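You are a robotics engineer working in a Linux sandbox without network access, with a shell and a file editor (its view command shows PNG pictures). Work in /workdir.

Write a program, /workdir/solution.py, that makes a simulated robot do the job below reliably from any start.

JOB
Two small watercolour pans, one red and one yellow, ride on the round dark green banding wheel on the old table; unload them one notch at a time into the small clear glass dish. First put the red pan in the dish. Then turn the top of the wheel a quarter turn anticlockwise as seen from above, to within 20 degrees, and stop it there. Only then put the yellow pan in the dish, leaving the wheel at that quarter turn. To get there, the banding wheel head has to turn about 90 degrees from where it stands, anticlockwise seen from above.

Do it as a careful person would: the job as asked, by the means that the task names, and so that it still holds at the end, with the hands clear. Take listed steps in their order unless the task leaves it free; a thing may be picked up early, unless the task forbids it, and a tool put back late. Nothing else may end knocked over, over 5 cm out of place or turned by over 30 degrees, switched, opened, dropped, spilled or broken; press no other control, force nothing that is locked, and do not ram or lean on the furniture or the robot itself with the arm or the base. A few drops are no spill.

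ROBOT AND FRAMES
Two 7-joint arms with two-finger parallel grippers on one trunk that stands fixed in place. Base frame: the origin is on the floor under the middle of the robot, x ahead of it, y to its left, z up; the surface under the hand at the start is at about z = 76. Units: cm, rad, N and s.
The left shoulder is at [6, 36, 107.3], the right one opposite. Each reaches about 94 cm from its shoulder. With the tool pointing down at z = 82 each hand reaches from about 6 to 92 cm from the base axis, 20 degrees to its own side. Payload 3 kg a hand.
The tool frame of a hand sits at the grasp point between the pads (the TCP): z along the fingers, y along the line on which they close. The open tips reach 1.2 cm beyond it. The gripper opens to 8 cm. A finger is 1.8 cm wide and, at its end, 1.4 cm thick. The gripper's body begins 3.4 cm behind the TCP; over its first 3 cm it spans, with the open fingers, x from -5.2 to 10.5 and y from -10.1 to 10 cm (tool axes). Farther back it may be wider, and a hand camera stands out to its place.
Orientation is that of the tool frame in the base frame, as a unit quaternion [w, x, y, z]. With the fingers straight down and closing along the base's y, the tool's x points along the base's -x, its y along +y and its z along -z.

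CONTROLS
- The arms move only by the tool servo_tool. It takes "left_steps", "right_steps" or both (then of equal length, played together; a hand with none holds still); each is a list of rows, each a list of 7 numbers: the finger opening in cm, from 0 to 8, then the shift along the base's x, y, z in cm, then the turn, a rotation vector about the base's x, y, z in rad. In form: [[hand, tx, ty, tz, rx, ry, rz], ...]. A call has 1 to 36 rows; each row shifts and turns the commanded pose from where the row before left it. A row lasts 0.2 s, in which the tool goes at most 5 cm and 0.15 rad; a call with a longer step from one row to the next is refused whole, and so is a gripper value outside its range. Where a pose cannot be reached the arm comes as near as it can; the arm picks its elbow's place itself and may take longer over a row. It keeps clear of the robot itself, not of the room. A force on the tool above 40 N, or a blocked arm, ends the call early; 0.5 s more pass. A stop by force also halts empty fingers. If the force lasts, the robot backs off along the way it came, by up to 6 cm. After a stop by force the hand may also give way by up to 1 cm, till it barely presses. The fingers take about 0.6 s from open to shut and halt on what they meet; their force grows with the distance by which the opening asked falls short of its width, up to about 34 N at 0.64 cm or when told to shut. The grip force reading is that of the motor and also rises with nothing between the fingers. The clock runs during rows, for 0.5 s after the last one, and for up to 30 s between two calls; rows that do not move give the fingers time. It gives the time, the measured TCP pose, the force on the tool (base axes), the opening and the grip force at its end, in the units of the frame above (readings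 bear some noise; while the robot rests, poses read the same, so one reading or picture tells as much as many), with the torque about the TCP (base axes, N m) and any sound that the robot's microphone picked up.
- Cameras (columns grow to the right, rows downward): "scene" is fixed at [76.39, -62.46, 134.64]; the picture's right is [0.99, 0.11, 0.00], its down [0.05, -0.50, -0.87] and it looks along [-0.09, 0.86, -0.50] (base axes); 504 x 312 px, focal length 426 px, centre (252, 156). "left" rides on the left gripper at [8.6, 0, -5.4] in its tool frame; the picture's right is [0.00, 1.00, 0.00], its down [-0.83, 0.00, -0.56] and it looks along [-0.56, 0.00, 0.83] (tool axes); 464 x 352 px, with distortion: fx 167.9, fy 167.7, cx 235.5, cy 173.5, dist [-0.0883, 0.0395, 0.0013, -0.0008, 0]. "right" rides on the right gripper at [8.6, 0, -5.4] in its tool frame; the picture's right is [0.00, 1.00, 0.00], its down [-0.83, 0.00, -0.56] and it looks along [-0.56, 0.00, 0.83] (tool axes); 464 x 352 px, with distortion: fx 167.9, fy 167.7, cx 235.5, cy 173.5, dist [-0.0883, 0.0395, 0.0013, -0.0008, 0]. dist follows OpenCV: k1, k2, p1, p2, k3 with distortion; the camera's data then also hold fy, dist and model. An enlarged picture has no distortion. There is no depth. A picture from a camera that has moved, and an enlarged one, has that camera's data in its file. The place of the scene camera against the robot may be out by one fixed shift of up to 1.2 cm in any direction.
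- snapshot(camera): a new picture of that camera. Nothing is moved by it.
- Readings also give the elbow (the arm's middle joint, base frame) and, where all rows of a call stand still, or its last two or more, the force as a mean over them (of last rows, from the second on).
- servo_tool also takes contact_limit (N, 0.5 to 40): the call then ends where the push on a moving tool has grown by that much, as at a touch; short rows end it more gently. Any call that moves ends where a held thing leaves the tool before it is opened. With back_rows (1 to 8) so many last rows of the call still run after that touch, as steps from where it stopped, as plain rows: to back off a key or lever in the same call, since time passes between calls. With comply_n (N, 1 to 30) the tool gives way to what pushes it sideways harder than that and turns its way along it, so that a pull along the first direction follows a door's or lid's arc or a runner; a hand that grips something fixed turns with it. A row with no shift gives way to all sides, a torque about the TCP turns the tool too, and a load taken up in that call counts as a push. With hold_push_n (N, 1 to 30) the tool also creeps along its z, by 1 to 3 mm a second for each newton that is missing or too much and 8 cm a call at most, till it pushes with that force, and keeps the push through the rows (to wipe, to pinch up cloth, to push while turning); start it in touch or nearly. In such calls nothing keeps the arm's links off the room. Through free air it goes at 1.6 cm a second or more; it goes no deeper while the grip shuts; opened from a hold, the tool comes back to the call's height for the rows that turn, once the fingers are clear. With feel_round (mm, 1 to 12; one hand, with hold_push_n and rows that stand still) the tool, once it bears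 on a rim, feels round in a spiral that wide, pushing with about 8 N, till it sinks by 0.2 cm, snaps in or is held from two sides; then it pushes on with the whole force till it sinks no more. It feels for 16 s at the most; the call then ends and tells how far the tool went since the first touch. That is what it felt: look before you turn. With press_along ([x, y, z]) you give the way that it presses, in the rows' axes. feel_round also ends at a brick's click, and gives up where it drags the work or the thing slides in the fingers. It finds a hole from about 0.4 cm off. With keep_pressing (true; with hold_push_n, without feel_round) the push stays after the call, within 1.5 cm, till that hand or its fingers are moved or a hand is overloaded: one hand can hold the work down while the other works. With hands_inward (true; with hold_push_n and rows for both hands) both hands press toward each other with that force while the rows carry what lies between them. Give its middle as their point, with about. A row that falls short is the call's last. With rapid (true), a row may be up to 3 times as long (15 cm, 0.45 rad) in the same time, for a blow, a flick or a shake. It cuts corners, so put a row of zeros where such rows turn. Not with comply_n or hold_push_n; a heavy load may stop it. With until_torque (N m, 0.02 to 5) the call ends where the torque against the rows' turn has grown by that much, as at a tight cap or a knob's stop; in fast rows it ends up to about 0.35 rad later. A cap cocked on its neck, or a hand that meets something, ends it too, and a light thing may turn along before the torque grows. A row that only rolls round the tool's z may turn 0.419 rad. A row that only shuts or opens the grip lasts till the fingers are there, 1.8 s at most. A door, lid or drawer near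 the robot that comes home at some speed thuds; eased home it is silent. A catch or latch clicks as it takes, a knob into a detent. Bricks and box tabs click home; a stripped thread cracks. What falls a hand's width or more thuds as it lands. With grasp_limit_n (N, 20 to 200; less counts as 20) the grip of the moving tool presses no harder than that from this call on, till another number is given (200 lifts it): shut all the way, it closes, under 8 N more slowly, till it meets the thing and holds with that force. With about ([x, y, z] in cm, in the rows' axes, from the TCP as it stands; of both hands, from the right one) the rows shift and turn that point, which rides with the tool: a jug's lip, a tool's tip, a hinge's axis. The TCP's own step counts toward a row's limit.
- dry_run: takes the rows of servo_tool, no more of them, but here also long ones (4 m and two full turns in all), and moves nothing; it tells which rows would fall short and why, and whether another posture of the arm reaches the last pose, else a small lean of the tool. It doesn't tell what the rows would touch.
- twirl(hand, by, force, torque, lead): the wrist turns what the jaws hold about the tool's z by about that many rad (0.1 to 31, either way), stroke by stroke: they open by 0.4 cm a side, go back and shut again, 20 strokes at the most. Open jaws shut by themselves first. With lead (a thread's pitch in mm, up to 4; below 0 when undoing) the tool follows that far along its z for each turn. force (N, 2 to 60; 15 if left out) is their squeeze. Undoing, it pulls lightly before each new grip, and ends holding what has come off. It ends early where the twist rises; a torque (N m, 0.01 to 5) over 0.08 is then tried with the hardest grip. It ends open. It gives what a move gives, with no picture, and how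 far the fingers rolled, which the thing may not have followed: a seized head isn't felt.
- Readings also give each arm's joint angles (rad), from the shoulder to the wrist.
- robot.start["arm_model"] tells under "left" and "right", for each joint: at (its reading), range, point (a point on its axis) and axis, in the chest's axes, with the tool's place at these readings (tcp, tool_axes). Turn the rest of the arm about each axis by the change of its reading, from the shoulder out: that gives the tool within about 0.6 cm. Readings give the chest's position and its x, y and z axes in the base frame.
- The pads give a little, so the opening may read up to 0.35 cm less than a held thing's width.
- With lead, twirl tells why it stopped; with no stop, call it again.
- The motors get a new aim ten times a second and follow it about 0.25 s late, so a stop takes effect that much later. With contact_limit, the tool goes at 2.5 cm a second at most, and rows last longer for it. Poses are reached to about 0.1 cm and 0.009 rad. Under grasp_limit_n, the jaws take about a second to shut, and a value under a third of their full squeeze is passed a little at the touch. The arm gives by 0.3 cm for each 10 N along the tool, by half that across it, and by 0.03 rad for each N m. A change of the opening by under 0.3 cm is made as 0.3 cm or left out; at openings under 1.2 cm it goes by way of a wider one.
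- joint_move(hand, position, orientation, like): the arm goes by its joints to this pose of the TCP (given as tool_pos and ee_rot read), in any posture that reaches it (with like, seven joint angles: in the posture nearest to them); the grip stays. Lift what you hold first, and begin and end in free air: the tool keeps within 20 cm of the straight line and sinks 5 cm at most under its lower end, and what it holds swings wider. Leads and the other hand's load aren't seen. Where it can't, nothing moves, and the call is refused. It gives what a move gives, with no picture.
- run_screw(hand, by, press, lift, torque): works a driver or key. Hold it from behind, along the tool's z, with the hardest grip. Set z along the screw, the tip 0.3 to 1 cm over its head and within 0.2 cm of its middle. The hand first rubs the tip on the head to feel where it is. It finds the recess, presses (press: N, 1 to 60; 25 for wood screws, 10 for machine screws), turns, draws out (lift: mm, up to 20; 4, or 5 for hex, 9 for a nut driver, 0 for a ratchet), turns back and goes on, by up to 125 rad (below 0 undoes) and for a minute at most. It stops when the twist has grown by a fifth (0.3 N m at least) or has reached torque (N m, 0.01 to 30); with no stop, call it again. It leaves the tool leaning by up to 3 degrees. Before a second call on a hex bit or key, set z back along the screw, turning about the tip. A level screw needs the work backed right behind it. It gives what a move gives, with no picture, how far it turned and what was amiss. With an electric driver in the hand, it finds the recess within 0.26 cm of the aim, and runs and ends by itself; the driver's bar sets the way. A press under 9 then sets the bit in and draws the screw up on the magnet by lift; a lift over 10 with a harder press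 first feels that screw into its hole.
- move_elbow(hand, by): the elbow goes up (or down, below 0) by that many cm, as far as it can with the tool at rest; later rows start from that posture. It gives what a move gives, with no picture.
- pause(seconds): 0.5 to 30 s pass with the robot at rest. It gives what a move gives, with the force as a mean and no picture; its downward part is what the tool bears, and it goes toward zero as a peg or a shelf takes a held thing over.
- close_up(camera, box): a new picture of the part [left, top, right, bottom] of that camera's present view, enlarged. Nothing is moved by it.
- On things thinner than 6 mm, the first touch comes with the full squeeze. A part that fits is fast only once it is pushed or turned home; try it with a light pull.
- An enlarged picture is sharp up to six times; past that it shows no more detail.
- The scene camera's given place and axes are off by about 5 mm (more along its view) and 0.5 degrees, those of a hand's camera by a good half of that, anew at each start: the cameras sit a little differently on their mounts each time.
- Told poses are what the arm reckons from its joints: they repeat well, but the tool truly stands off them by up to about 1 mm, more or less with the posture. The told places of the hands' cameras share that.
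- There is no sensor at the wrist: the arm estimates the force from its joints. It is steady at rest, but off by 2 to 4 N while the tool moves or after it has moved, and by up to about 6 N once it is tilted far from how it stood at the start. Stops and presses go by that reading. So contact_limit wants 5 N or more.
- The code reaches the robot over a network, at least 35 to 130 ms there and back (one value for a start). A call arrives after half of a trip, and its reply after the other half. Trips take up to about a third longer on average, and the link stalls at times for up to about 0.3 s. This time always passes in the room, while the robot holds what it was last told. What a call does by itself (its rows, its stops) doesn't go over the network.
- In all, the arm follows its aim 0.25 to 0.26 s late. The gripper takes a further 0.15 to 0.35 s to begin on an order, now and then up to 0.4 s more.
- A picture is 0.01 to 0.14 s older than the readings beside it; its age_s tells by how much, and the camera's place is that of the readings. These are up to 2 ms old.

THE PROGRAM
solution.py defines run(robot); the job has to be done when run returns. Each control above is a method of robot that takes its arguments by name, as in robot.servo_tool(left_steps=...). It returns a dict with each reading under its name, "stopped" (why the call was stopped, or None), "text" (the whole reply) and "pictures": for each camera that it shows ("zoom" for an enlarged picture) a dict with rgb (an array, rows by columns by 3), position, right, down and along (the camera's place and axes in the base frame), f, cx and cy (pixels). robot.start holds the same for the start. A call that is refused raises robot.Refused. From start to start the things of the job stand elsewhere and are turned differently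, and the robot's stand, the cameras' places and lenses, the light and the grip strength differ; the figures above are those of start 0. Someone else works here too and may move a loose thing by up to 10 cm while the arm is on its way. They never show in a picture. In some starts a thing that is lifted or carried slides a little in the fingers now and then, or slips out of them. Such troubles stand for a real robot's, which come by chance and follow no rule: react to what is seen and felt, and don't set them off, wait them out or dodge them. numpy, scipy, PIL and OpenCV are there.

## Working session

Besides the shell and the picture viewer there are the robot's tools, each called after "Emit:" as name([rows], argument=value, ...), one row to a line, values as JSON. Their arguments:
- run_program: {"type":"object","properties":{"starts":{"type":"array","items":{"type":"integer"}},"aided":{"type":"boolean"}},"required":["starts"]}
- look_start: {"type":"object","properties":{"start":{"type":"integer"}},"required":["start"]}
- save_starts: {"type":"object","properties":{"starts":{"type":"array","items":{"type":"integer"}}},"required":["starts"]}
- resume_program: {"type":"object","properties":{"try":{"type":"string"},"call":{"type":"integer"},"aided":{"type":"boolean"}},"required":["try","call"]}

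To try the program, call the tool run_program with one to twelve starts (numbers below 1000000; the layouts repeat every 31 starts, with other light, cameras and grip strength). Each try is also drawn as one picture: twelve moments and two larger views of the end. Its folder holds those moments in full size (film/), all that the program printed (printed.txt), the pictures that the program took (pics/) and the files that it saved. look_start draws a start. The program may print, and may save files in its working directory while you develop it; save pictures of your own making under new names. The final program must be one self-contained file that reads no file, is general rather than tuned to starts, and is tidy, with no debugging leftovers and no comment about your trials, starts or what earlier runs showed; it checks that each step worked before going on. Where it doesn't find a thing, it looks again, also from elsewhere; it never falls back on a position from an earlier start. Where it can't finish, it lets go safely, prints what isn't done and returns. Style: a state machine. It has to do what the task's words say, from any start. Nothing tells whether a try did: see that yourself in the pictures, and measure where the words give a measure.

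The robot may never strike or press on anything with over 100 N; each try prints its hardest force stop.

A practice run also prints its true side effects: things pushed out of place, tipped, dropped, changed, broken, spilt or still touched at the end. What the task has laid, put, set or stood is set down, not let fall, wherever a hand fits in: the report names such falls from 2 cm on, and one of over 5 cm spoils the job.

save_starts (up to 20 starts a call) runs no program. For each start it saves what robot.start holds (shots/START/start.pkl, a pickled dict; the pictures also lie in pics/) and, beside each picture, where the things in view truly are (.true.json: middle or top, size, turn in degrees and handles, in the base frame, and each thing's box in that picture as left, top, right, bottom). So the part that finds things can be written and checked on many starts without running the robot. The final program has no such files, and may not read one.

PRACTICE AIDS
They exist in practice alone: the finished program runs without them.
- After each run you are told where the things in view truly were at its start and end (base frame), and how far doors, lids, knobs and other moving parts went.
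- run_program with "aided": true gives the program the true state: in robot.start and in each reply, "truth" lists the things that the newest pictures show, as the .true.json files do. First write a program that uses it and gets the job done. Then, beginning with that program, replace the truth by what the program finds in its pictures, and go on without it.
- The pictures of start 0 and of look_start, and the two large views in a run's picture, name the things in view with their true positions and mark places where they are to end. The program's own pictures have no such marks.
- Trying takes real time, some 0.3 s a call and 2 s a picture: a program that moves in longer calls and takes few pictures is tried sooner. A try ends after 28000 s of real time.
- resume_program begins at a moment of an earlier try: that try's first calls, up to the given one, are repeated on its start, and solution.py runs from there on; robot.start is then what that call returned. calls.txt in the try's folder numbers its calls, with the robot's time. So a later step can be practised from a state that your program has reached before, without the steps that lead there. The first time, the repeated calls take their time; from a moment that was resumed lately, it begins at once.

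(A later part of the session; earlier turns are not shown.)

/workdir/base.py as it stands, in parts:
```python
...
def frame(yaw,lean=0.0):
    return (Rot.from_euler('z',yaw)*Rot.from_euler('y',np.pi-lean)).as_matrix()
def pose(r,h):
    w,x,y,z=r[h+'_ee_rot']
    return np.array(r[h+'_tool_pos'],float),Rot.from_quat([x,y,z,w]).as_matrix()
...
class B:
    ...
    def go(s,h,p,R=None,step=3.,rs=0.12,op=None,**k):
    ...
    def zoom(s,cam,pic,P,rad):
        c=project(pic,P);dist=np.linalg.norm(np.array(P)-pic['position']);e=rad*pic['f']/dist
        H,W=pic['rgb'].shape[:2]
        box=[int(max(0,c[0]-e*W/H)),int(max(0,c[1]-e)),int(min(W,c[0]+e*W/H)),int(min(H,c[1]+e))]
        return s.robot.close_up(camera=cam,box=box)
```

View /workdir/v/a.png

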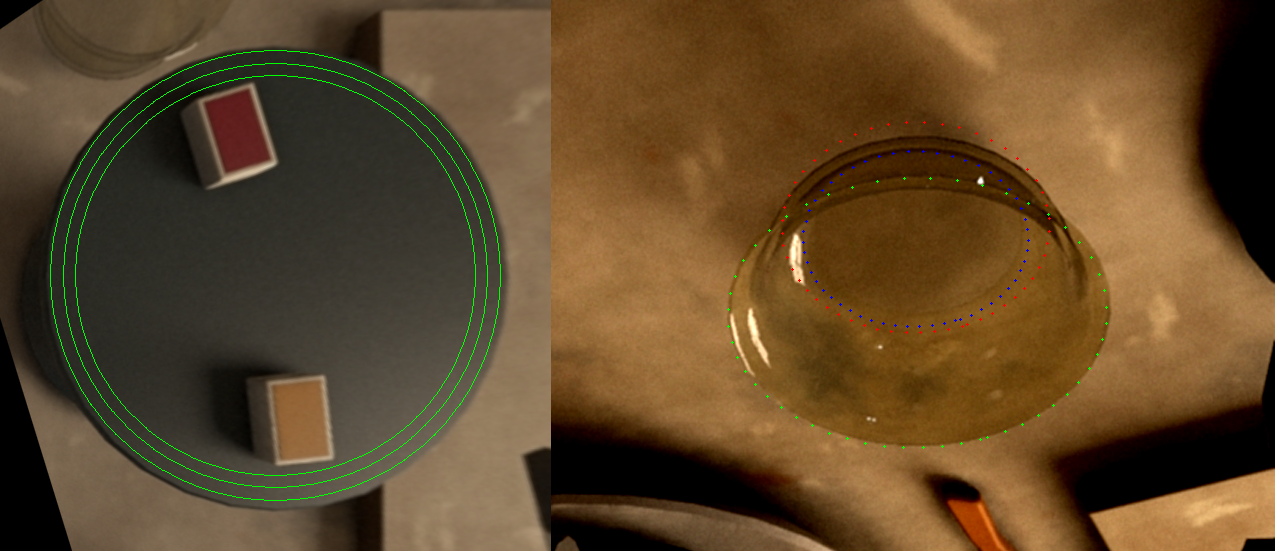

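```bash
cd /workdir; cat > exp1.py <<'E'
SH=np.array([6,36,107.3])
def gap(p,R):
    v=SH-(np.array(p)-21*R[:,2]);a=v@R[:,2]
    return 71.93-np.hypot(a,np.linalg.norm(v-a*R[:,2])-8.8)
def need(p,yaw,m=0.8):
    for l in np.radians(np.arange(0,34,1)):
        if gap(p,frame(yaw,l))>m: return l
    return l
def bearing(p): return np.arctan2(p[1]-SH[1],p[0]-SH[0])
def run(robot):
    b=B(robot);log=[]
    def look(tag,P,rad):
        r=robot.snapshot(camera='left');pic=r['pictures']['left']
        z=b.zoom('left',pic,P,rad)
        log.append((tag,pic,z['pictures']['zoom'],r['truth'],b.r));pickle.dump(log,open('log.pkl','wb'))
        print(tag,[(t['name'][-4:],t['centre'],t.get('yaw',t.get('now')),t.get('tilt')) for t in r['truth'] if any(k in t['name'] for k in('pan','dish','head'))])
        return r['truth']
    def get(T,n): return [t for t in T if n in t['name']]
    T=robot.start['truth']
    w=np.array(get(T,'head')[0]['centre']);w[2]=85;dish=np.array(get(T,'dish')[0]['centre'])
    b.go('right',[42,-38,108],frame(0))
    a=bearing(w);u=np.array([np.cos(a),np.sin(a),0])
    def survey(tag):
        b.go('left',w-8*u+[0,0,13],frame(a),op=8)
        return look(tag,w,11)
    def move(pan,side):
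        nonlocal dish
        p=np.array(pan['centre']);ab=bearing(p)
        k=np.round((ab-np.radians(pan['yaw']))/(np.pi/2));yaw=np.radians(pan['yaw'])+k*np.pi/2
        width=3.2 if k%2==0 else 2.2
        l=need([p[0],p[1],86.6],yaw);R=frame(yaw,l);h=1.2*np.cos(l)+0.9*np.sin(l)+0.2
        print('lean',np.degrees(l),'yaw',np.degrees(yaw),width)
        b.go('left',[p[0],p[1],85+h+4],R,op=width+2)
        look('hover',p,5)
        b.go('left',[p[0],p[1],85+h],R,step=1,contact_limit=8)
        look('down',p,5)
        b.r=robot.servo_tool(left_steps=[[0,0,0,0,0,0,0]]);b.open['left']=0
        print('grip',b.r['left_width'],b.r['left_grip_force'],b.r['left_force'])
        b.go('left',[p[0],p[1],85+h+4],R,step=1)
        look('lifted',pose(b.r,'left')[0],5)
        ad=bearing(dish);ud=np.array([np.cos(ad),np.sin(ad),0]);t=dish+side*1.6*ud
        l2=need([t[0],t[1],78],ad);R2=frame(ad,l2);h2=1.2*np.cos(l2)+0.9*np.sin(l2)
        print('lean2',np.degrees(l2))
        b.go('left',[t[0],t[1],90],R2,step=2)
        print('grip',b.r['left_width'],b.r['left_grip_force'])
        T=look('overdish',dish,8)
        if get(T,'dish'): dish=np.array(get(T,'dish')[0]['centre'])
        t=dish+side*1.6*ud
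        b.go('left',[t[0],t[1],84],R2,step=2)
        look('overdish2',dish,8)
        b.go('left',[t[0],t[1],76.4+h2+0.3],R2,step=1,contact_limit=7)
        look('indish',dish,8)
        b.r=robot.servo_tool(left_steps=[[width+0.8,0,0,0,0,0,0]]);b.open['left']=width+0.8
        b.go('left',[t[0],t[1],90],R2,step=2)
        look('placed',dish,8)
    T=survey('survey')
    move(get(T,'pan')[0],1)
    T=survey('survey2')
    y=[t for t in get(T,'pan') if t['centre'][2]>84][-1]
    a0=a+np.pi-np.pi/4
    while np.linalg.norm((w+7*np.array([np.cos(a0),np.sin(a0),0]))[:2]-y['centre'][:2])<4.5: a0+=0.1
    pts=[w+7*np.array([np.cos(t),np.sin(t),0])+[0,0,1.4] for t in a0+np.linspace(0,np.pi/2,19)]
    l=max(need(p,a) for p in pts);R=frame(a,l)
    b.go('left',pts[0]+[0,0,1.5],R,op=0)
    b.go('left',pts[0]-[0,0,1],R,step=0.25,contact_limit=6)
    print(b.r['text'][:400])
    rows=[[0,*map(float,d),0,0,0] for d in np.diff(pts,axis=0)]+[[0]*7]*2
    b.r=robot.servo_tool(left_steps=rows,hold_push_n=7,press_along=[0,0,-1])
    print(b.r['text'][:500])
    look('turned',w,11)
    b.go('left',pose(b.r,'left')[0]+[0,0,4],R,step=1)
    T=survey('survey3')
    move([t for t in get(T,'pan') if t['centre'][2]>84][-1],-1)
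    survey('end')
E
cat base.py exp1.py > solution.py
```

```text
(no output)
```

Emit:
run_program(starts=[0], aided=true)

```text
start 0: the program ran to its end; ended at 51 s after 65 calls; force stops 0; side effects: watercolour pan was let fall 5 cm into its place; watercolour pan was let fall 3 cm into its place; picture: runs/005_start0/film.png
truly, at the start (base frame, cm): watercolour pan middle [84.7, 7.7, 85.5], turned 163.0 degrees; small glass dish middle [84.2, -3.6, 78.1], turned 37.0 degrees; banding wheel head middle [87.0, 13.0, 84.3], turned to 0.0 degrees (shut 0.0, open 360.0); watercolour pan middle [87.0, 18.4, 85.5], turned 174.0 degrees; dried flower bunch middle [99.1, -25.1, 99.9], turned 180.0 degrees; grey urn middle [98.1, -25.0, 89.7], turned 180.0 degrees
truly, at the end (base frame, cm): watercolour pan middle [83.6, -4.7, 77.1], turned 4.0 degrees; small glass dish middle [84.2, -3.6, 78.1], turned 37.0 degrees; banding wheel head middle [87.0, 13.0, 84.3], turned to 77.5 degrees (shut 0.0, open 360.0); watercolour pan middle [82.6, -2.5, 77.8], turned -123.0 degrees; banding wheel middle [87.0, 13.0, 79.1], turned 180.0 degrees; tall beaded vase middle [91.3, 39.0, 97.5], turned 180.0 degrees; far table drawer middle [79.5, -7.5, 67.7], slid to 0.0 (shut 0.0, open 31.2); terracotta vase middle [84.8, 53.0, 95.3], turned 180.0 degrees; near table drawer middle [79.5, 41.5, 67.7], slid to 0.0 (shut 0.0, open 31.2); modelling tool middle [105.0, -7.5, 76.4], turned -176.0 degrees; paper strip middle [36.0, -69.8, 80.0], its own corners [[48.9, -65.3, 80.1], [22.9, -65.8, 80.1], [23.0, -74.3, 80.1], [49.0, -73.8, 80.0]], 100% lying open
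truly, parts that move: banding wheel head turns from 0 (shut) to 360 (open) degrees: 0 at the start, 0 to 77.6 on the way, 77.5 at the end; far table drawer slides from 0 (shut) to 312 (open) mm: 0 at the start, 0 to 0 on the way, 0 at the end; near table drawer slides from 0 (shut) to 312 (open) mm: 0 at the start, 0 to 0 on the way, 0 at the end
[87.0, 13.0, 84.3], 76.9, None), (' pan', [81.7, 14.2, 85.5], -109.0, 0)]
go left [81.7 14.2 86.4] err [0.   0.01 0.07] 0.003 stop None F [0.0, 0.0, 0.0] q [0.218, 1.068, 0.115, 0.929, -0.113, 1.154, -0.01] t 37.2
down [(' pan', [83.6, -4.7, 77.1], 4.0, 180), ('dish', [84.2, -3.6, 78.1], 37.0, 0), ('head', [87.0, 13.0, 84.3], 76.9, None), (' pan', [81.7, 14.2, 85.5], -109.0, 0)]
grip 2.11 33.9 [0.1, 0.1, 0.1]
go left [81.7 14.2 90.4] err [ 0.03  0.03 -0.01] 0.002 stop None F [-0.2, 0.2, -2.1] q [0.218, 1.019, 0.119, 0.915, -0.108, 1.216, -0.012] t 40.3
lifted [(' pan', [83.6, -4.7, 77.1], 4.0, 180), ('dish', [84.2, -3.6, 78.1], 37.0, 0), ('head', [87.0, 13.0, 84.3], 76.9, None), (' pan', [81.8, 14.2, 89.4], -109.0, 0)]
lean2 23.0
go left [82.77 -2.88 90.  ] err [-0.02 -0.03  0.11] 0.005 stop None F [-0.1, 0.8, -1.4] q [0.391, 1.077, 0.14, 0.955, -0.162, 0.714, 0.063] t 43.0
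grip 2.11 33.8
overdish [(' pan', [83.6, -4.7, 77.1], 4.0, 180), ('dish', [84.2, -3.6, 78.1], 37.0, 0), ('head', [87.0, 13.0, 84.3], 76.9, None), (' pan', [83.1, -3.1, 89.2], -117.0, 23)]
go left [82.77 -2.88 84.  ] err [ 0.03  0.02 -0.03] 0.005 stop None F [-0.3, 1.4, -1.8] q [0.398, 1.194, 0.129, 0.901, -0.166, 0.649, 0.061] t 44.5
overdish2 [(' pan', [83.6, -4.7, 77.1], 4.0, 180), ('dish', [84.2, -3.6, 78.1], 37.0, 0), ('head', [87.0, 13.0, 84.3], 76.9, None), (' pan', [83.1, -3.1, 83.1], -117.0, 23)]
go left [82.77 -2.88 78.16] err [0.03 0.04 4.31] 0.006 stop stopped in row 3 (left hand): the force on the tool changed by as much as was asked; the commanded pose now lies on the row's line, as far along as the tool got F [-0.6, 0.1, 1.9] q [0.401, 1.23, 0.126, 0.871, -0.168, 0.644, 0.059] t 46.2
indish [(' pan', [83.6, -4.7, 77.1], 4.0, 180), ('dish', [84.2, -3.6, 78.1], 37.0, 0), ('head', [87.0, 13.0, 84.3], 77.6, None), (' pan', [83.2, -3.0, 81.5], -117.0, 23)]
go left [82.77 -2.88 90.  ] err [ 0.04  0.02 -0.04] 0.006 stop None F [-1.4, 0.1, -2.1] q [0.396, 1.082, 0.131, 0.946, -0.159, 0.719, 0.068] t 49.1
placed [(' pan', [83.6, -4.7, 77.1], 4.0, 180), ('dish', [84.2, -3.6, 78.1], 37.0, 0), ('head', [87.0, 13.0, 84.3], 77.5, None), (' pan', [82.6, -2.5, 77.8], -123.0, 25)]
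go left [79.3  15.19 98.  ] err [-0.07 -0.03  0.02] 0.009 stop None F [0.4, 0.4, 0.3] q [0.209, 0.791, 0.106, 1.124, -0.075, 1.222, 0.035] t 51.2
end [(' pan', [83.6, -4.7, 77.1], 4.0, 180), ('dish', [84.2, -3.6, 78.1], 37.0, 0), ('head', [87.0, 13.0, 84.3], 77.5, None), (' pan', [82.6, -2.5, 77.8], -123.0, 25)]
```

```bash
cd /workdir; grep -v "^right\|^left_\(ee\|elbow\|joint\|moment\)\|^chest" runs/005_start0/printed.txt | head -48 | cut -c1-260
```

```text
go right [ 42 -38 108] err [-0.03  0.04 -0.03] 0.003 stop None F [0.6, 1.6, 0.4] q [0.084, -0.602, -0.127, 2.621, -0.077, 1.119, 0.012] t 2.4
go left [79.3  15.19 98.  ] err [-0.04 -0.06  0.13] 0.007 stop None F [0.6, 1.7, 0.4] q [0.18, 0.801, 0.157, 1.107, -0.115, 1.239, 0.054] t 5.3
survey [(' pan', [84.7, 7.7, 85.5], 163.0, 0), ('dish', [84.2, -3.6, 78.1], 37.0, 0), ('head', [87.0, 13.0, 84.3], 0.0, None), (' pan', [87.0, 18.4, 85.5], 174.0, 0)]
lean 11.0 yaw -16.999999999999986 3.2
go left [84.7   7.7  90.55] err [-0.03  0.05  0.04] 0.007 stop None F [-1.1, 2.5, -0.7] q [0.284, 1.126, 0.14, 0.768, -0.155, 1.066, 0.096] t 6.8
hover [(' pan', [84.7, 7.7, 85.5], 163.0, 0), ('dish', [84.2, -3.6, 78.1], 37.0, 0), ('head', [87.0, 13.0, 84.3], 0.0, None), (' pan', [87.0, 18.4, 85.5], 174.0, 0)]
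go left [84.7   7.7  86.55] err [ 0.1   0.   -0.12] 0.007 stop None F [-0.1, 0.1, -0.2] q [0.288, 1.201, 0.136, 0.74, -0.155, 1.023, 0.094] t 9.0
down [(' pan', [84.7, 7.7, 85.5], 163.0, 0), ('dish', [84.2, -3.6, 78.1], 37.0, 0), ('head', [87.0, 13.0, 84.3], 0.3, None), (' pan', [87.0, 18.4, 85.5], 174.0, 0)]
grip 3.12 34.1 [-0.1, 0.4, 0.2]
go left [84.7   7.7  90.55] err [-0.08 -0.04 -0.08] 0.009 stop None F [1.0, 0.4, -2.0] q [0.286, 1.11, 0.134, 0.801, -0.154, 1.04, 0.108] t 12.3
lifted [(' pan', [84.6, 7.6, 89.6], 164.0, 1), ('dish', [84.2, -3.6, 78.1], 37.0, 0), ('head', [87.0, 13.0, 84.3], 0.3, None), (' pan', [87.0, 18.4, 85.5], 174.0, 0)]
lean2 33.0
go left [85.63 -4.32 90.  ] err [ 0.01  0.05 -0.02] 0.007 stop None F [1.9, 0.5, -0.7] q [0.386, 1.187, 0.161, 0.834, -0.204, 0.553, 0.072] t 14.4
grip 3.11 33.4
overdish [(' pan', [85.9, -4.4, 89.1], 153.0, 22), ('dish', [84.2, -3.6, 78.1], 37.0, 0), ('head', [87.0, 13.0, 84.3], 0.3, None), (' pan', [87.0, 18.4, 85.5], 174.0, 0)]
go left [85.63 -4.32 84.  ] err [ 0.05 -0.08  0.18] 0.007 stop None F [-0.8, 1.0, -1.0] q [0.407, 1.337, 0.143, 0.709, -0.202, 0.52, 0.079] t 15.7
overdish2 [(' pan', [85.9, -4.6, 83.1], 153.0, 23), ('dish', [84.2, -3.6, 78.1], 37.0, 0), ('head', [87.0, 13.0, 84.3], 0.3, None), (' pan', [87.0, 18.4, 85.5], 174.0, 0)]
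go left [85.63 -4.32 78.2 ] err [ 0.03 -0.05  4.72] 0.012 stop stopped in row 3 (left hand): the force on the tool changed by as much as was asked; the commanded pose now lies on the row's line, as far along as the tool got F [0.3, 1.6, 0.1] q [0.414, 1.379, 0
indish [(' pan', [85.9, -4.5, 81.9], 153.0, 23), ('dish', [84.2, -3.6, 78.1], 37.0, 0), ('head', [87.0, 13.0, 84.3], 0.6, None), (' pan', [87.0, 18.4, 85.5], 174.0, 0)]
go left [85.63 -4.32 90.  ] err [-0.08  0.04 -0.06] 0.006 stop None F [0.9, 0.1, -2.3] q [0.389, 1.183, 0.154, 0.841, -0.199, 0.55, 0.072] t 19.9
placed [(' pan', [83.6, -4.7, 77.1], 4.0, 180), ('dish', [84.2, -3.6, 78.1], 37.0, 0), ('head', [87.0, 13.0, 84.3], 0.6, None), (' pan', [87.0, 18.4, 85.5], 174.0, 0)]
go left [79.3  15.19 98.  ] err [ 0.06 -0.04  0.1 ] 0.003 stop None F [-0.6, 0.4, -1.2] q [0.194, 0.805, 0.136, 1.1, -0.101, 1.243, 0.045] t 22.2
survey2 [(' pan', [83.6, -4.7, 77.1], 4.0, 180), ('dish', [84.2, -3.6, 78.1], 37.0, 0), ('head', [87.0, 13.0, 84.3], 0.6, None), (' pan', [87.0, 18.4, 85.5], 174.0, 0)]
go left [82.44 18.31 87.9 ] err [-0.05 -0.02  0.13] 0.004 stop None F [-0.4, 0.2, 0.3] q [0.157, 0.984, 0.119, 1.049, -0.106, 1.079, -0.007] t 23.6
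go left [82.44 18.31 85.4 ] err [ 0.03 -0.    0.92] 0.008 stop stopped in row 10 (left hand): the force on the tool changed by as much as was asked; the commanded pose now lies on the row's line, as far along as the tool got F [-0.3, 1.4, 0.4] q [0.162, 1.016,
time: 26.1
left_tool_pos: [82.47, 18.31, 86.32]
left_force: [-0.3, 1.4, 0.4]
left_width: 0.0
left_grip_force: 23.3
time: 30.7
left_tool_pos: [81.77, 8.6, 86.31]
left_force: [1.4, 4.3, 6.6]
left_mean force: [1.44, 4.73, 7.23]
left_width: 0.0
left_grip_force: 23.4
turned [(' pan', [83.6, -4.7, 77.1], 4.0, 180), ('dish', [84.2, -3.6, 78.1], 37.0, 0), ('head', [87.0, 13.0, 84.3], 77.3, None), (' pan', [81.7, 14.2, 85.5], -109.0, 0)]
go left [81.77  8.6  90.31] err [-0.14 -0.14 -0.49] 0.009 stop None F [0.0, 0.0, -0.5] q [0.295, 1.114, 0.12, 0.766, -0.112, 1.236, 0.106] t 32.1
go left [79.3  15.19 98.  ] err [ 0.02 -0.06 -0.07] 0.005 stop None F [-1.0, -0.3, -1.7] q [0.201, 0.799, 0.124, 1.11, -0.096, 1.232, 0.04] t 33.5
survey3 [(' pan', [83.6, -4.7, 77.1], 4.0, 180), ('dish', [84.2, -3.6, 78.1], 37.0, 0), ('head', [87.0, 13.0, 84.3], 76.9, None), (' pan', [81.7, 14.2, 85.5], -109.0, 0)]
lean 0.0 yaw -19.0 2.2
go left [81.7 14.2 90.4] err [ 0.02 -0.01  0.02] 0.003 stop None F [0.2, 0.8, -1.8] q [0.218, 1.019, 0.12, 0.913, -0.11, 1.218, -0.012] t 34.9
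hover [(' pan', [83.6, -4.7, 77.1], 4.0, 180), ('dish', [84.2, -3.6, 78.1], 37.0, 0), ('head', [87.0, 13.0, 84.3], 76.9, None), (' pan', [81.7, 14.2, 85.5], -109.0, 0)]
go left [81.7 14.2 86.4] err [0.   0.01 0.07] 0.003 stop None F [0.0, 0.0, 0.0] q [0.218, 1.068, 0.115, 0.929, -0.113, 1.154, -0.01] t 37.2
down [(' pan', [83.6, -4.7, 77.1], 4.0, 180), ('dish', [84.2, -3.6, 78.1], 37.0, 0), ('head', [87.0, 13.0, 84.3], 76.9, None), (' pan', [81.7, 14.2, 85.5], -109.0, 0)]
grip 2.11 33.9 [0.1, 0.1, 0.1]
go left [81.7 14.2 90.4] err [ 0.03  0.03 -0.01] 0.002 stop None F [-0.2, 0.2, -2.1] q [0.218, 1.019, 0.119, 0.915, -0.108, 1.216, -0.012] t 40.3
lifted [(' pan', [83.6, -4.7, 77.1], 4.0, 180), ('dish', [84.2, -3.6, 78.1], 37.0, 0), ('head', [87.0, 13.0, 84.3], 76.9, None), (' pan', [81.8, 14.2, 89.4], -109.0, 0)]
```

View /workdir/runs/005_start0/film.png

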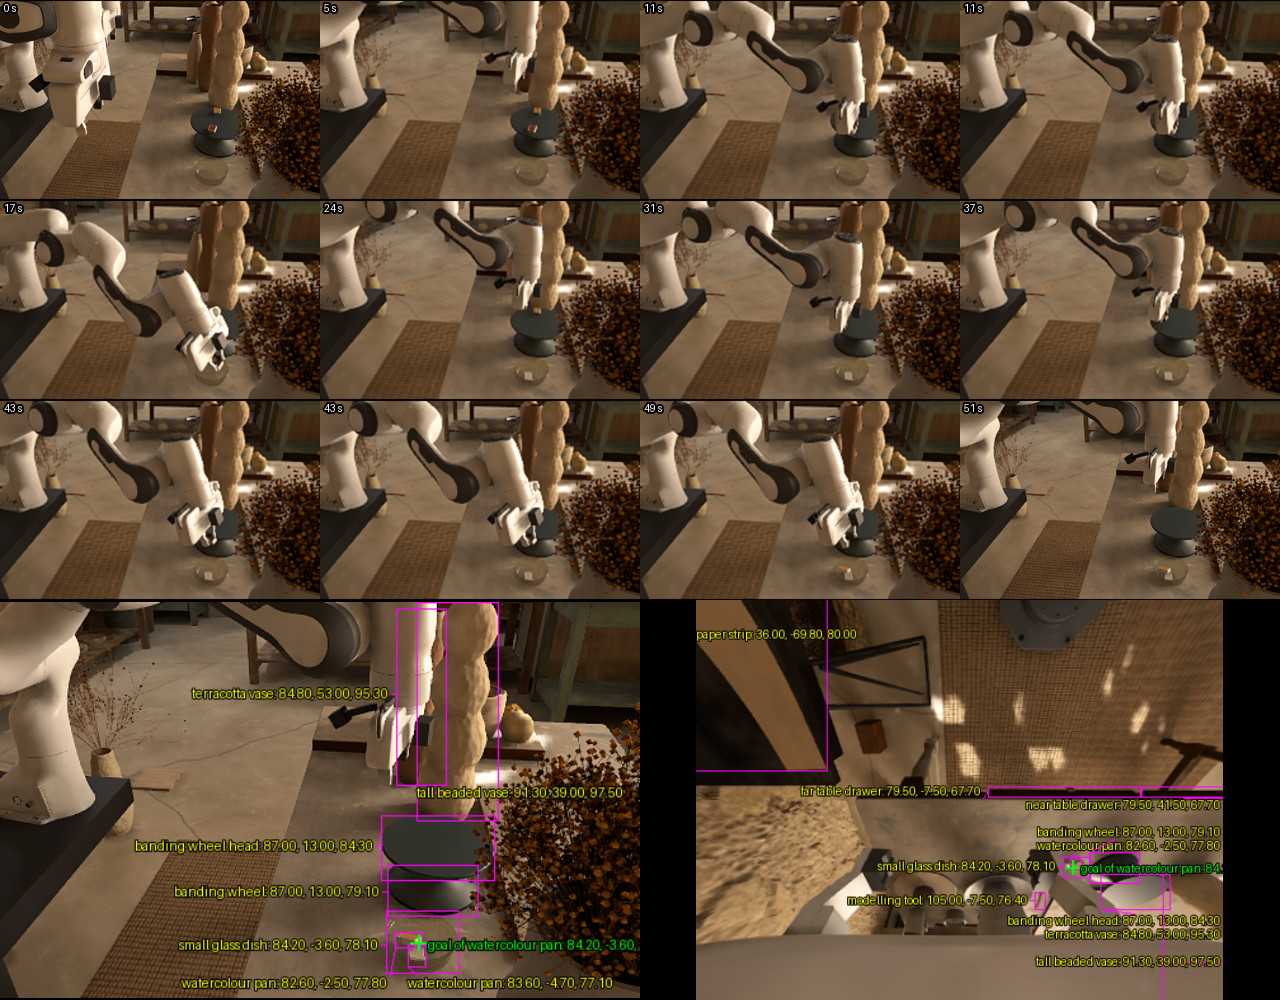

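```bash
cd /workdir; sed -n '1,9p' exp1.py > exp2.py; cat >> exp2.py <<'E'
def run(robot):
    b=B(robot)
    def ang():
        r=robot.snapshot(camera='left')
        return [t['now'] for t in r['truth'] if 'head' in t['name']]
    T=robot.start['truth']
    w=np.array([t for t in T if 'head' in t['name']][0]['centre']);w[2]=85
    a=bearing(w);u=np.array([np.cos(a),np.sin(a),0])
    b.go('right',[42,-38,108],frame(0))
    b.go('left',w-8*u+[0,0,13],frame(a),op=0)
    for mode,force,follow,rad in (('hold',7,0,7),('hold',7,1,7),('hold',12,1,7),('pos',0.3,1,7),('pos',0.3,0,7)):
        T=robot.snapshot(camera='left')['truth']
        ps=[np.array(t['centre'][:2]) for t in T if 'pan' in t['name']]
        for d in np.radians([0,10,-10,20,-20,30,-30,40,-40,50,-50,60,-60,70,-70]):
            a0=a+np.pi-np.pi/4+d
            if min(np.linalg.norm(w[:2]+rad*np.array([np.cos(a0),np.sin(a0)])-p) for p in ps)>4.2:break
        ts=np.linspace(0,np.pi/2,19)
        pts=[w+rad*np.array([np.cos(a0+t),np.sin(a0+t),0])+[0,0,1.2] for t in ts]
        y0=a-follow*np.pi/4
        l=max(need(p,y0+follow*t) for p,t in zip(pts,ts));R=frame(y0,l)
        print('=====',mode,force,follow,'d',d,'lean',l,ang())
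        b.go('left',pts[0]+[0,0,2.5],R,op=0)
        b.go('left',pts[0]-[0,0,1],R,step=0.25,contact_limit=6)
        print('touch',ang())
        k=dict(hold_push_n=force,press_along=[0,0,-1]) if mode=='hold' else {}
        if mode=='hold': b.r=robot.servo_tool(left_steps=[[0]*7]*5,**k)
        else: b.r=robot.servo_tool(left_steps=[[0,0,0,-force/2,0,0,0]]*2+[[0]*7]*2)
        print('press',b.r['left_tool_pos'],b.r['left_force'],ang())
        rows=[[0,*map(float,d),0,0,follow*np.pi/36] for d in np.diff(pts,axis=0)]
        for i in range(0,18,6):
            b.r=robot.servo_tool(left_steps=rows[i:i+6],**k)
            p=np.array(b.r['left_tool_pos'])
            print('  arc',np.round(p-pts[i+6],2),b.r['left_force'],b.r['left_moment'],b.r['stopped'],ang(),[k for k in b.r if 'sound' in k or 'hear' in k])
        b.go('left',pose(b.r,'left')[0]+[0,0,4],step=1)
        print('off',ang())
        robot.pause(seconds=2);print('off',ang())
E
cat base.py exp2.py > solution.py
```

```text
(no output)
```

Emit:
run_program(starts=[29], aided=true)

```text
start 29: the program ran to its end; ended at 92 s after 87 calls; force stops 0; side effects: none; picture: runs/006_start29/film.png
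truly, at the start (base frame, cm): watercolour pan middle [80.2, 14.2, 85.5], turned -27.0 degrees; small glass dish middle [71.0, -1.4, 78.1], turned 7.0 degrees; banding wheel head middle [82.0, 18.0, 84.3], turned to 0.0 degrees (shut 0.0, open 360.0); watercolour pan middle [84.7, 19.6, 85.5], turned 140.0 degrees; dried flower bunch middle [94.1, -20.1, 99.9], turned 180.0 degrees; tall beaded vase middle [86.3, 44.0, 97.5], turned 180.0 degrees
truly, at the end (base frame, cm): watercolour pan middle [85.0, 15.0, 85.5], turned 44.0 degrees; small glass dish middle [71.0, -1.4, 78.1], turned 7.0 degrees; banding wheel head middle [82.0, 18.0, 84.3], turned to 430.6 degrees (shut 0.0, open 360.0); watercolour pan middle [81.4, 21.0, 85.5], turned -149.0 degrees; banding wheel middle [82.0, 18.0, 79.1], turned 180.0 degrees; far table drawer middle [74.5, -2.5, 67.7], slid to 0.0 (shut 0.0, open 31.2); tall beaded vase middle [86.3, 44.0, 97.5], turned 180.0 degrees; modelling tool middle [100.0, -2.5, 76.4], turned -176.0 degrees; grey urn middle [93.1, -20.0, 89.7], turned 180.0 degrees; near table drawer middle [74.5, 46.5, 67.7], slid to 0.0 (shut 0.0, open 31.2); paper strip middle [31.0, -64.8, 80.0], its own corners [[43.9, -60.3, 80.1], [17.9, -60.8, 80.1], [18.0, -69.3, 80.1], [44.0, -68.8, 80.0]], 100% lying open; wide saucer middle [94.5, -20.0, 77.4], turned 180.0 degrees; dried flower bunch middle [94.1, -20.1, 99.9], turned 180.0 degrees; worn work board middle [115.3, 26.0, 76.7], turned 180.0 degrees; terracotta vase middle [79.8, 58.0, 95.3], turned 180.0 degrees
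truly, parts that move: banding wheel head turns from 0 (shut) to 360 (open) degrees: 0 at the start, -0.3 to 430.6 on the way, 430.6 at the end; near table drawer slides from 0 (shut) to 312 (open) mm: 0 at the start, 0 to 0 on the way, 0 at the end; far table drawer slides from 0 (shut) to 312 (open) mm: 0 at the start, 0 to 0 on the way, 0 at the end
l got F [0.0, -1.3, -0.1] q [0.009, 0.831, 0.209, 1.382, -0.19, 0.949, -0.754] t 45.5
touch [170.2]
press [78.41, 24.02, 86.18] [-3.6, 1.2, 12.6] [169.7]
  arc [0.01 0.06 0.  ] [-3.1, 1.5, 13.1] [0.27, 0.18, 0.08] None [200.1] []
  arc [ 0.05 -0.11 -0.03] [-4.9, 0.4, 11.5] [-0.01, 0.08, 0.1] None [231.6] []
  arc [ 0.1  -0.12 -0.03] [-3.6, -0.6, 11.3] [0.12, 0.03, 0.06] None [262.0] []
go left [76.14 14.2  90.17] err [-0.16  0.1  -0.76] 0.002 stop None F [0.3, -1.6, 1.0] q [0.347, 0.766, -0.063, 1.389, 0.052, 0.986, 0.833] t 54.3
off [261.6]
off [261.6]
===== pos 0.3 1 d -0.17453292519943295 lean 0.0 [261.6]
go left [79.41 24.51 88.7 ] err [0.05 0.02 0.04] 0.005 stop None F [0.5, -1.4, -0.7] q [0.017, 0.827, 0.192, 1.314, -0.169, 1.018, -0.782] t 60.6
go left [79.41 24.51 85.2 ] err [0.16 0.03 0.98] 0.003 stop stopped in row 13 (left hand): the force on the tool changed by as much as was asked; the commanded pose now lies on the row's line, as far along as the tool got F [-0.5, -0.6, 1.5] q [0.023, 0.867, 0.185, 1.311, -0.175, 0.979, -0.777] t 63.8
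touch [261.4]
press [79.61, 24.56, 86.18] [-1.8, 0.0, 6.2] [260.9]
  arc [ 0.1   0.09 -0.03] [-0.8, 0.5, 4.7] [0.22, 0.15, 0.09] None [291.3] []
  arc [ 0.11  0.02 -0.01] [-1.2, 0.4, 5.0] [-0.09, 0.07, 0.12] None [322.2] []
  arc [ 0.14 -0.01  0.  ] [-1.4, -0.5, 5.7] [-0.14, 0.0, 0.02] None [353.1] []
go left [75.63 15.4  90.2 ] err [ 0.    0.01 -0.32] 0.0 stop None F [0.7, -1.3, -0.3] q [0.351, 0.737, -0.082, 1.429, 0.065, 0.976, 0.808] t 72.4
off [352.1]
off [352.1]
===== pos 0.3 0 d 0.0 lean 0.0 [352.1]
go left [78.32 23.96 88.7 ] err [-0.03 -0.02  0.03] 0.004 stop None F [0.0, -2.5, -0.3] q [0.133, 0.777, 0.044, 1.388, -0.038, 0.976, -0.052] t 77.5
go left [78.32 23.96 85.2 ] err [0.01 0.03 0.97] 0.003 stop stopped in row 13 (left hand): the force on the tool changed by as much as was asked; the commanded pose now lies on the row's line, as far along as the tool got F [1.3, -0.8, 1.6] q [0.134, 0.815, 0.042, 1.389, -0.038, 0.935, -0.047] t 80.7
touch [352.2]
press [78.31, 23.98, 86.17] [2.0, -1.4, 5.8] [352.3]
  arc [ 0.05 -0.03 -0.01] [1.6, -0.5, 5.4] [-0.07, -0.09, 0.12] None [379.8] []
  arc [0.06 0.1  0.  ] [3.7, 0.3, 4.9] [0.04, -0.09, 0.04] None [405.5] []
  arc [ 0.02  0.1  -0.02] [1.8, 1.0, 5.4] [-0.01, -0.04, 0.05] None [430.5] []
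go left [76.06 14.42 90.18] err [-0.12 -0.12 -0.38] 0.002 stop None F [0.1, -0.5, 0.1] q [0.257, 0.759, 0.059, 1.389, -0.051, 0.993, 0.094] t 89.3
off [430.6]
off [430.6]
```

```bash
cd /workdir; grep -v "^go" runs/006_start29/printed.txt | cut -c1-200
```

```text
===== hold 7 0 d 0.0 lean 0.0 [0.0]
touch [-0.3]
press [78.37, 24.05, 86.18] [-1.2, 1.0, 7.2] [-0.2]
  arc [ 0.05  0.03 -0.01] [2.0, -1.0, 7.8] [0.09, 0.15, 0.14] None [26.2] []
  arc [-0.   -0.09 -0.01] [-2.5, 0.1, 9.7] [0.17, 0.02, -0.03] None [53.3] []
  arc [-0.15 -0.08 -0.01] [-2.6, -1.8, 6.4] [0.04, 0.17, 0.07] None [80.5] []
off [80.1]
off [80.1]
===== hold 7 1 d 0.17453292519943295 lean 0.0 [80.1]
touch [80.2]
press [77.42, 23.21, 86.18] [-0.2, -2.3, 6.4] [79.8]
  arc [ 0.04 -0.1  -0.01] [0.0, -0.1, 6.7] [-0.06, 0.16, 0.03] None [110.6] []
  arc [ 0.07 -0.13 -0.03] [-0.2, -1.5, 6.1] [0.23, -0.05, 0.07] None [141.0] []
  arc [ 0.08 -0.11 -0.01] [0.9, 0.3, 7.2] [0.04, 0.01, 0.19] None [171.2] []
off [170.7]
off [170.7]
===== hold 12 1 d 0.0 lean 0.0 [170.7]
touch [170.2]
press [78.41, 24.02, 86.18] [-3.6, 1.2, 12.6] [169.7]
  arc [0.01 0.06 0.  ] [-3.1, 1.5, 13.1] [0.27, 0.18, 0.08] None [200.1] []
  arc [ 0.05 -0.11 -0.03] [-4.9, 0.4, 11.5] [-0.01, 0.08, 0.1] None [231.6] []
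  arc [ 0.1  -0.12 -0.03] [-3.6, -0.6, 11.3] [0.12, 0.03, 0.06] None [262.0] []
off [261.6]
off [261.6]
===== pos 0.3 1 d -0.17453292519943295 lean 0.0 [261.6]
touch [261.4]
press [79.61, 24.56, 86.18] [-1.8, 0.0, 6.2] [260.9]
  arc [ 0.1   0.09 -0.03] [-0.8, 0.5, 4.7] [0.22, 0.15, 0.09] None [291.3] []
  arc [ 0.11  0.02 -0.01] [-1.2, 0.4, 5.0] [-0.09, 0.07, 0.12] None [322.2] []
  arc [ 0.14 -0.01  0.  ] [-1.4, -0.5, 5.7] [-0.14, 0.0, 0.02] None [353.1] []
off [352.1]
off [352.1]
===== pos 0.3 0 d 0.0 lean 0.0 [352.1]
touch [352.2]
press [78.31, 23.98, 86.17] [2.0, -1.4, 5.8] [352.3]
  arc [ 0.05 -0.03 -0.01] [1.6, -0.5, 5.4] [-0.07, -0.09, 0.12] None [379.8] []
  arc [0.06 0.1  0.  ] [3.7, 0.3, 4.9] [0.04, -0.09, 0.04] None [405.5] []
  arc [ 0.02  0.1  -0.02] [1.8, 1.0, 5.4] [-0.01, -0.04, 0.05] None [430.5] []
off [430.6]
off [430.6]
```

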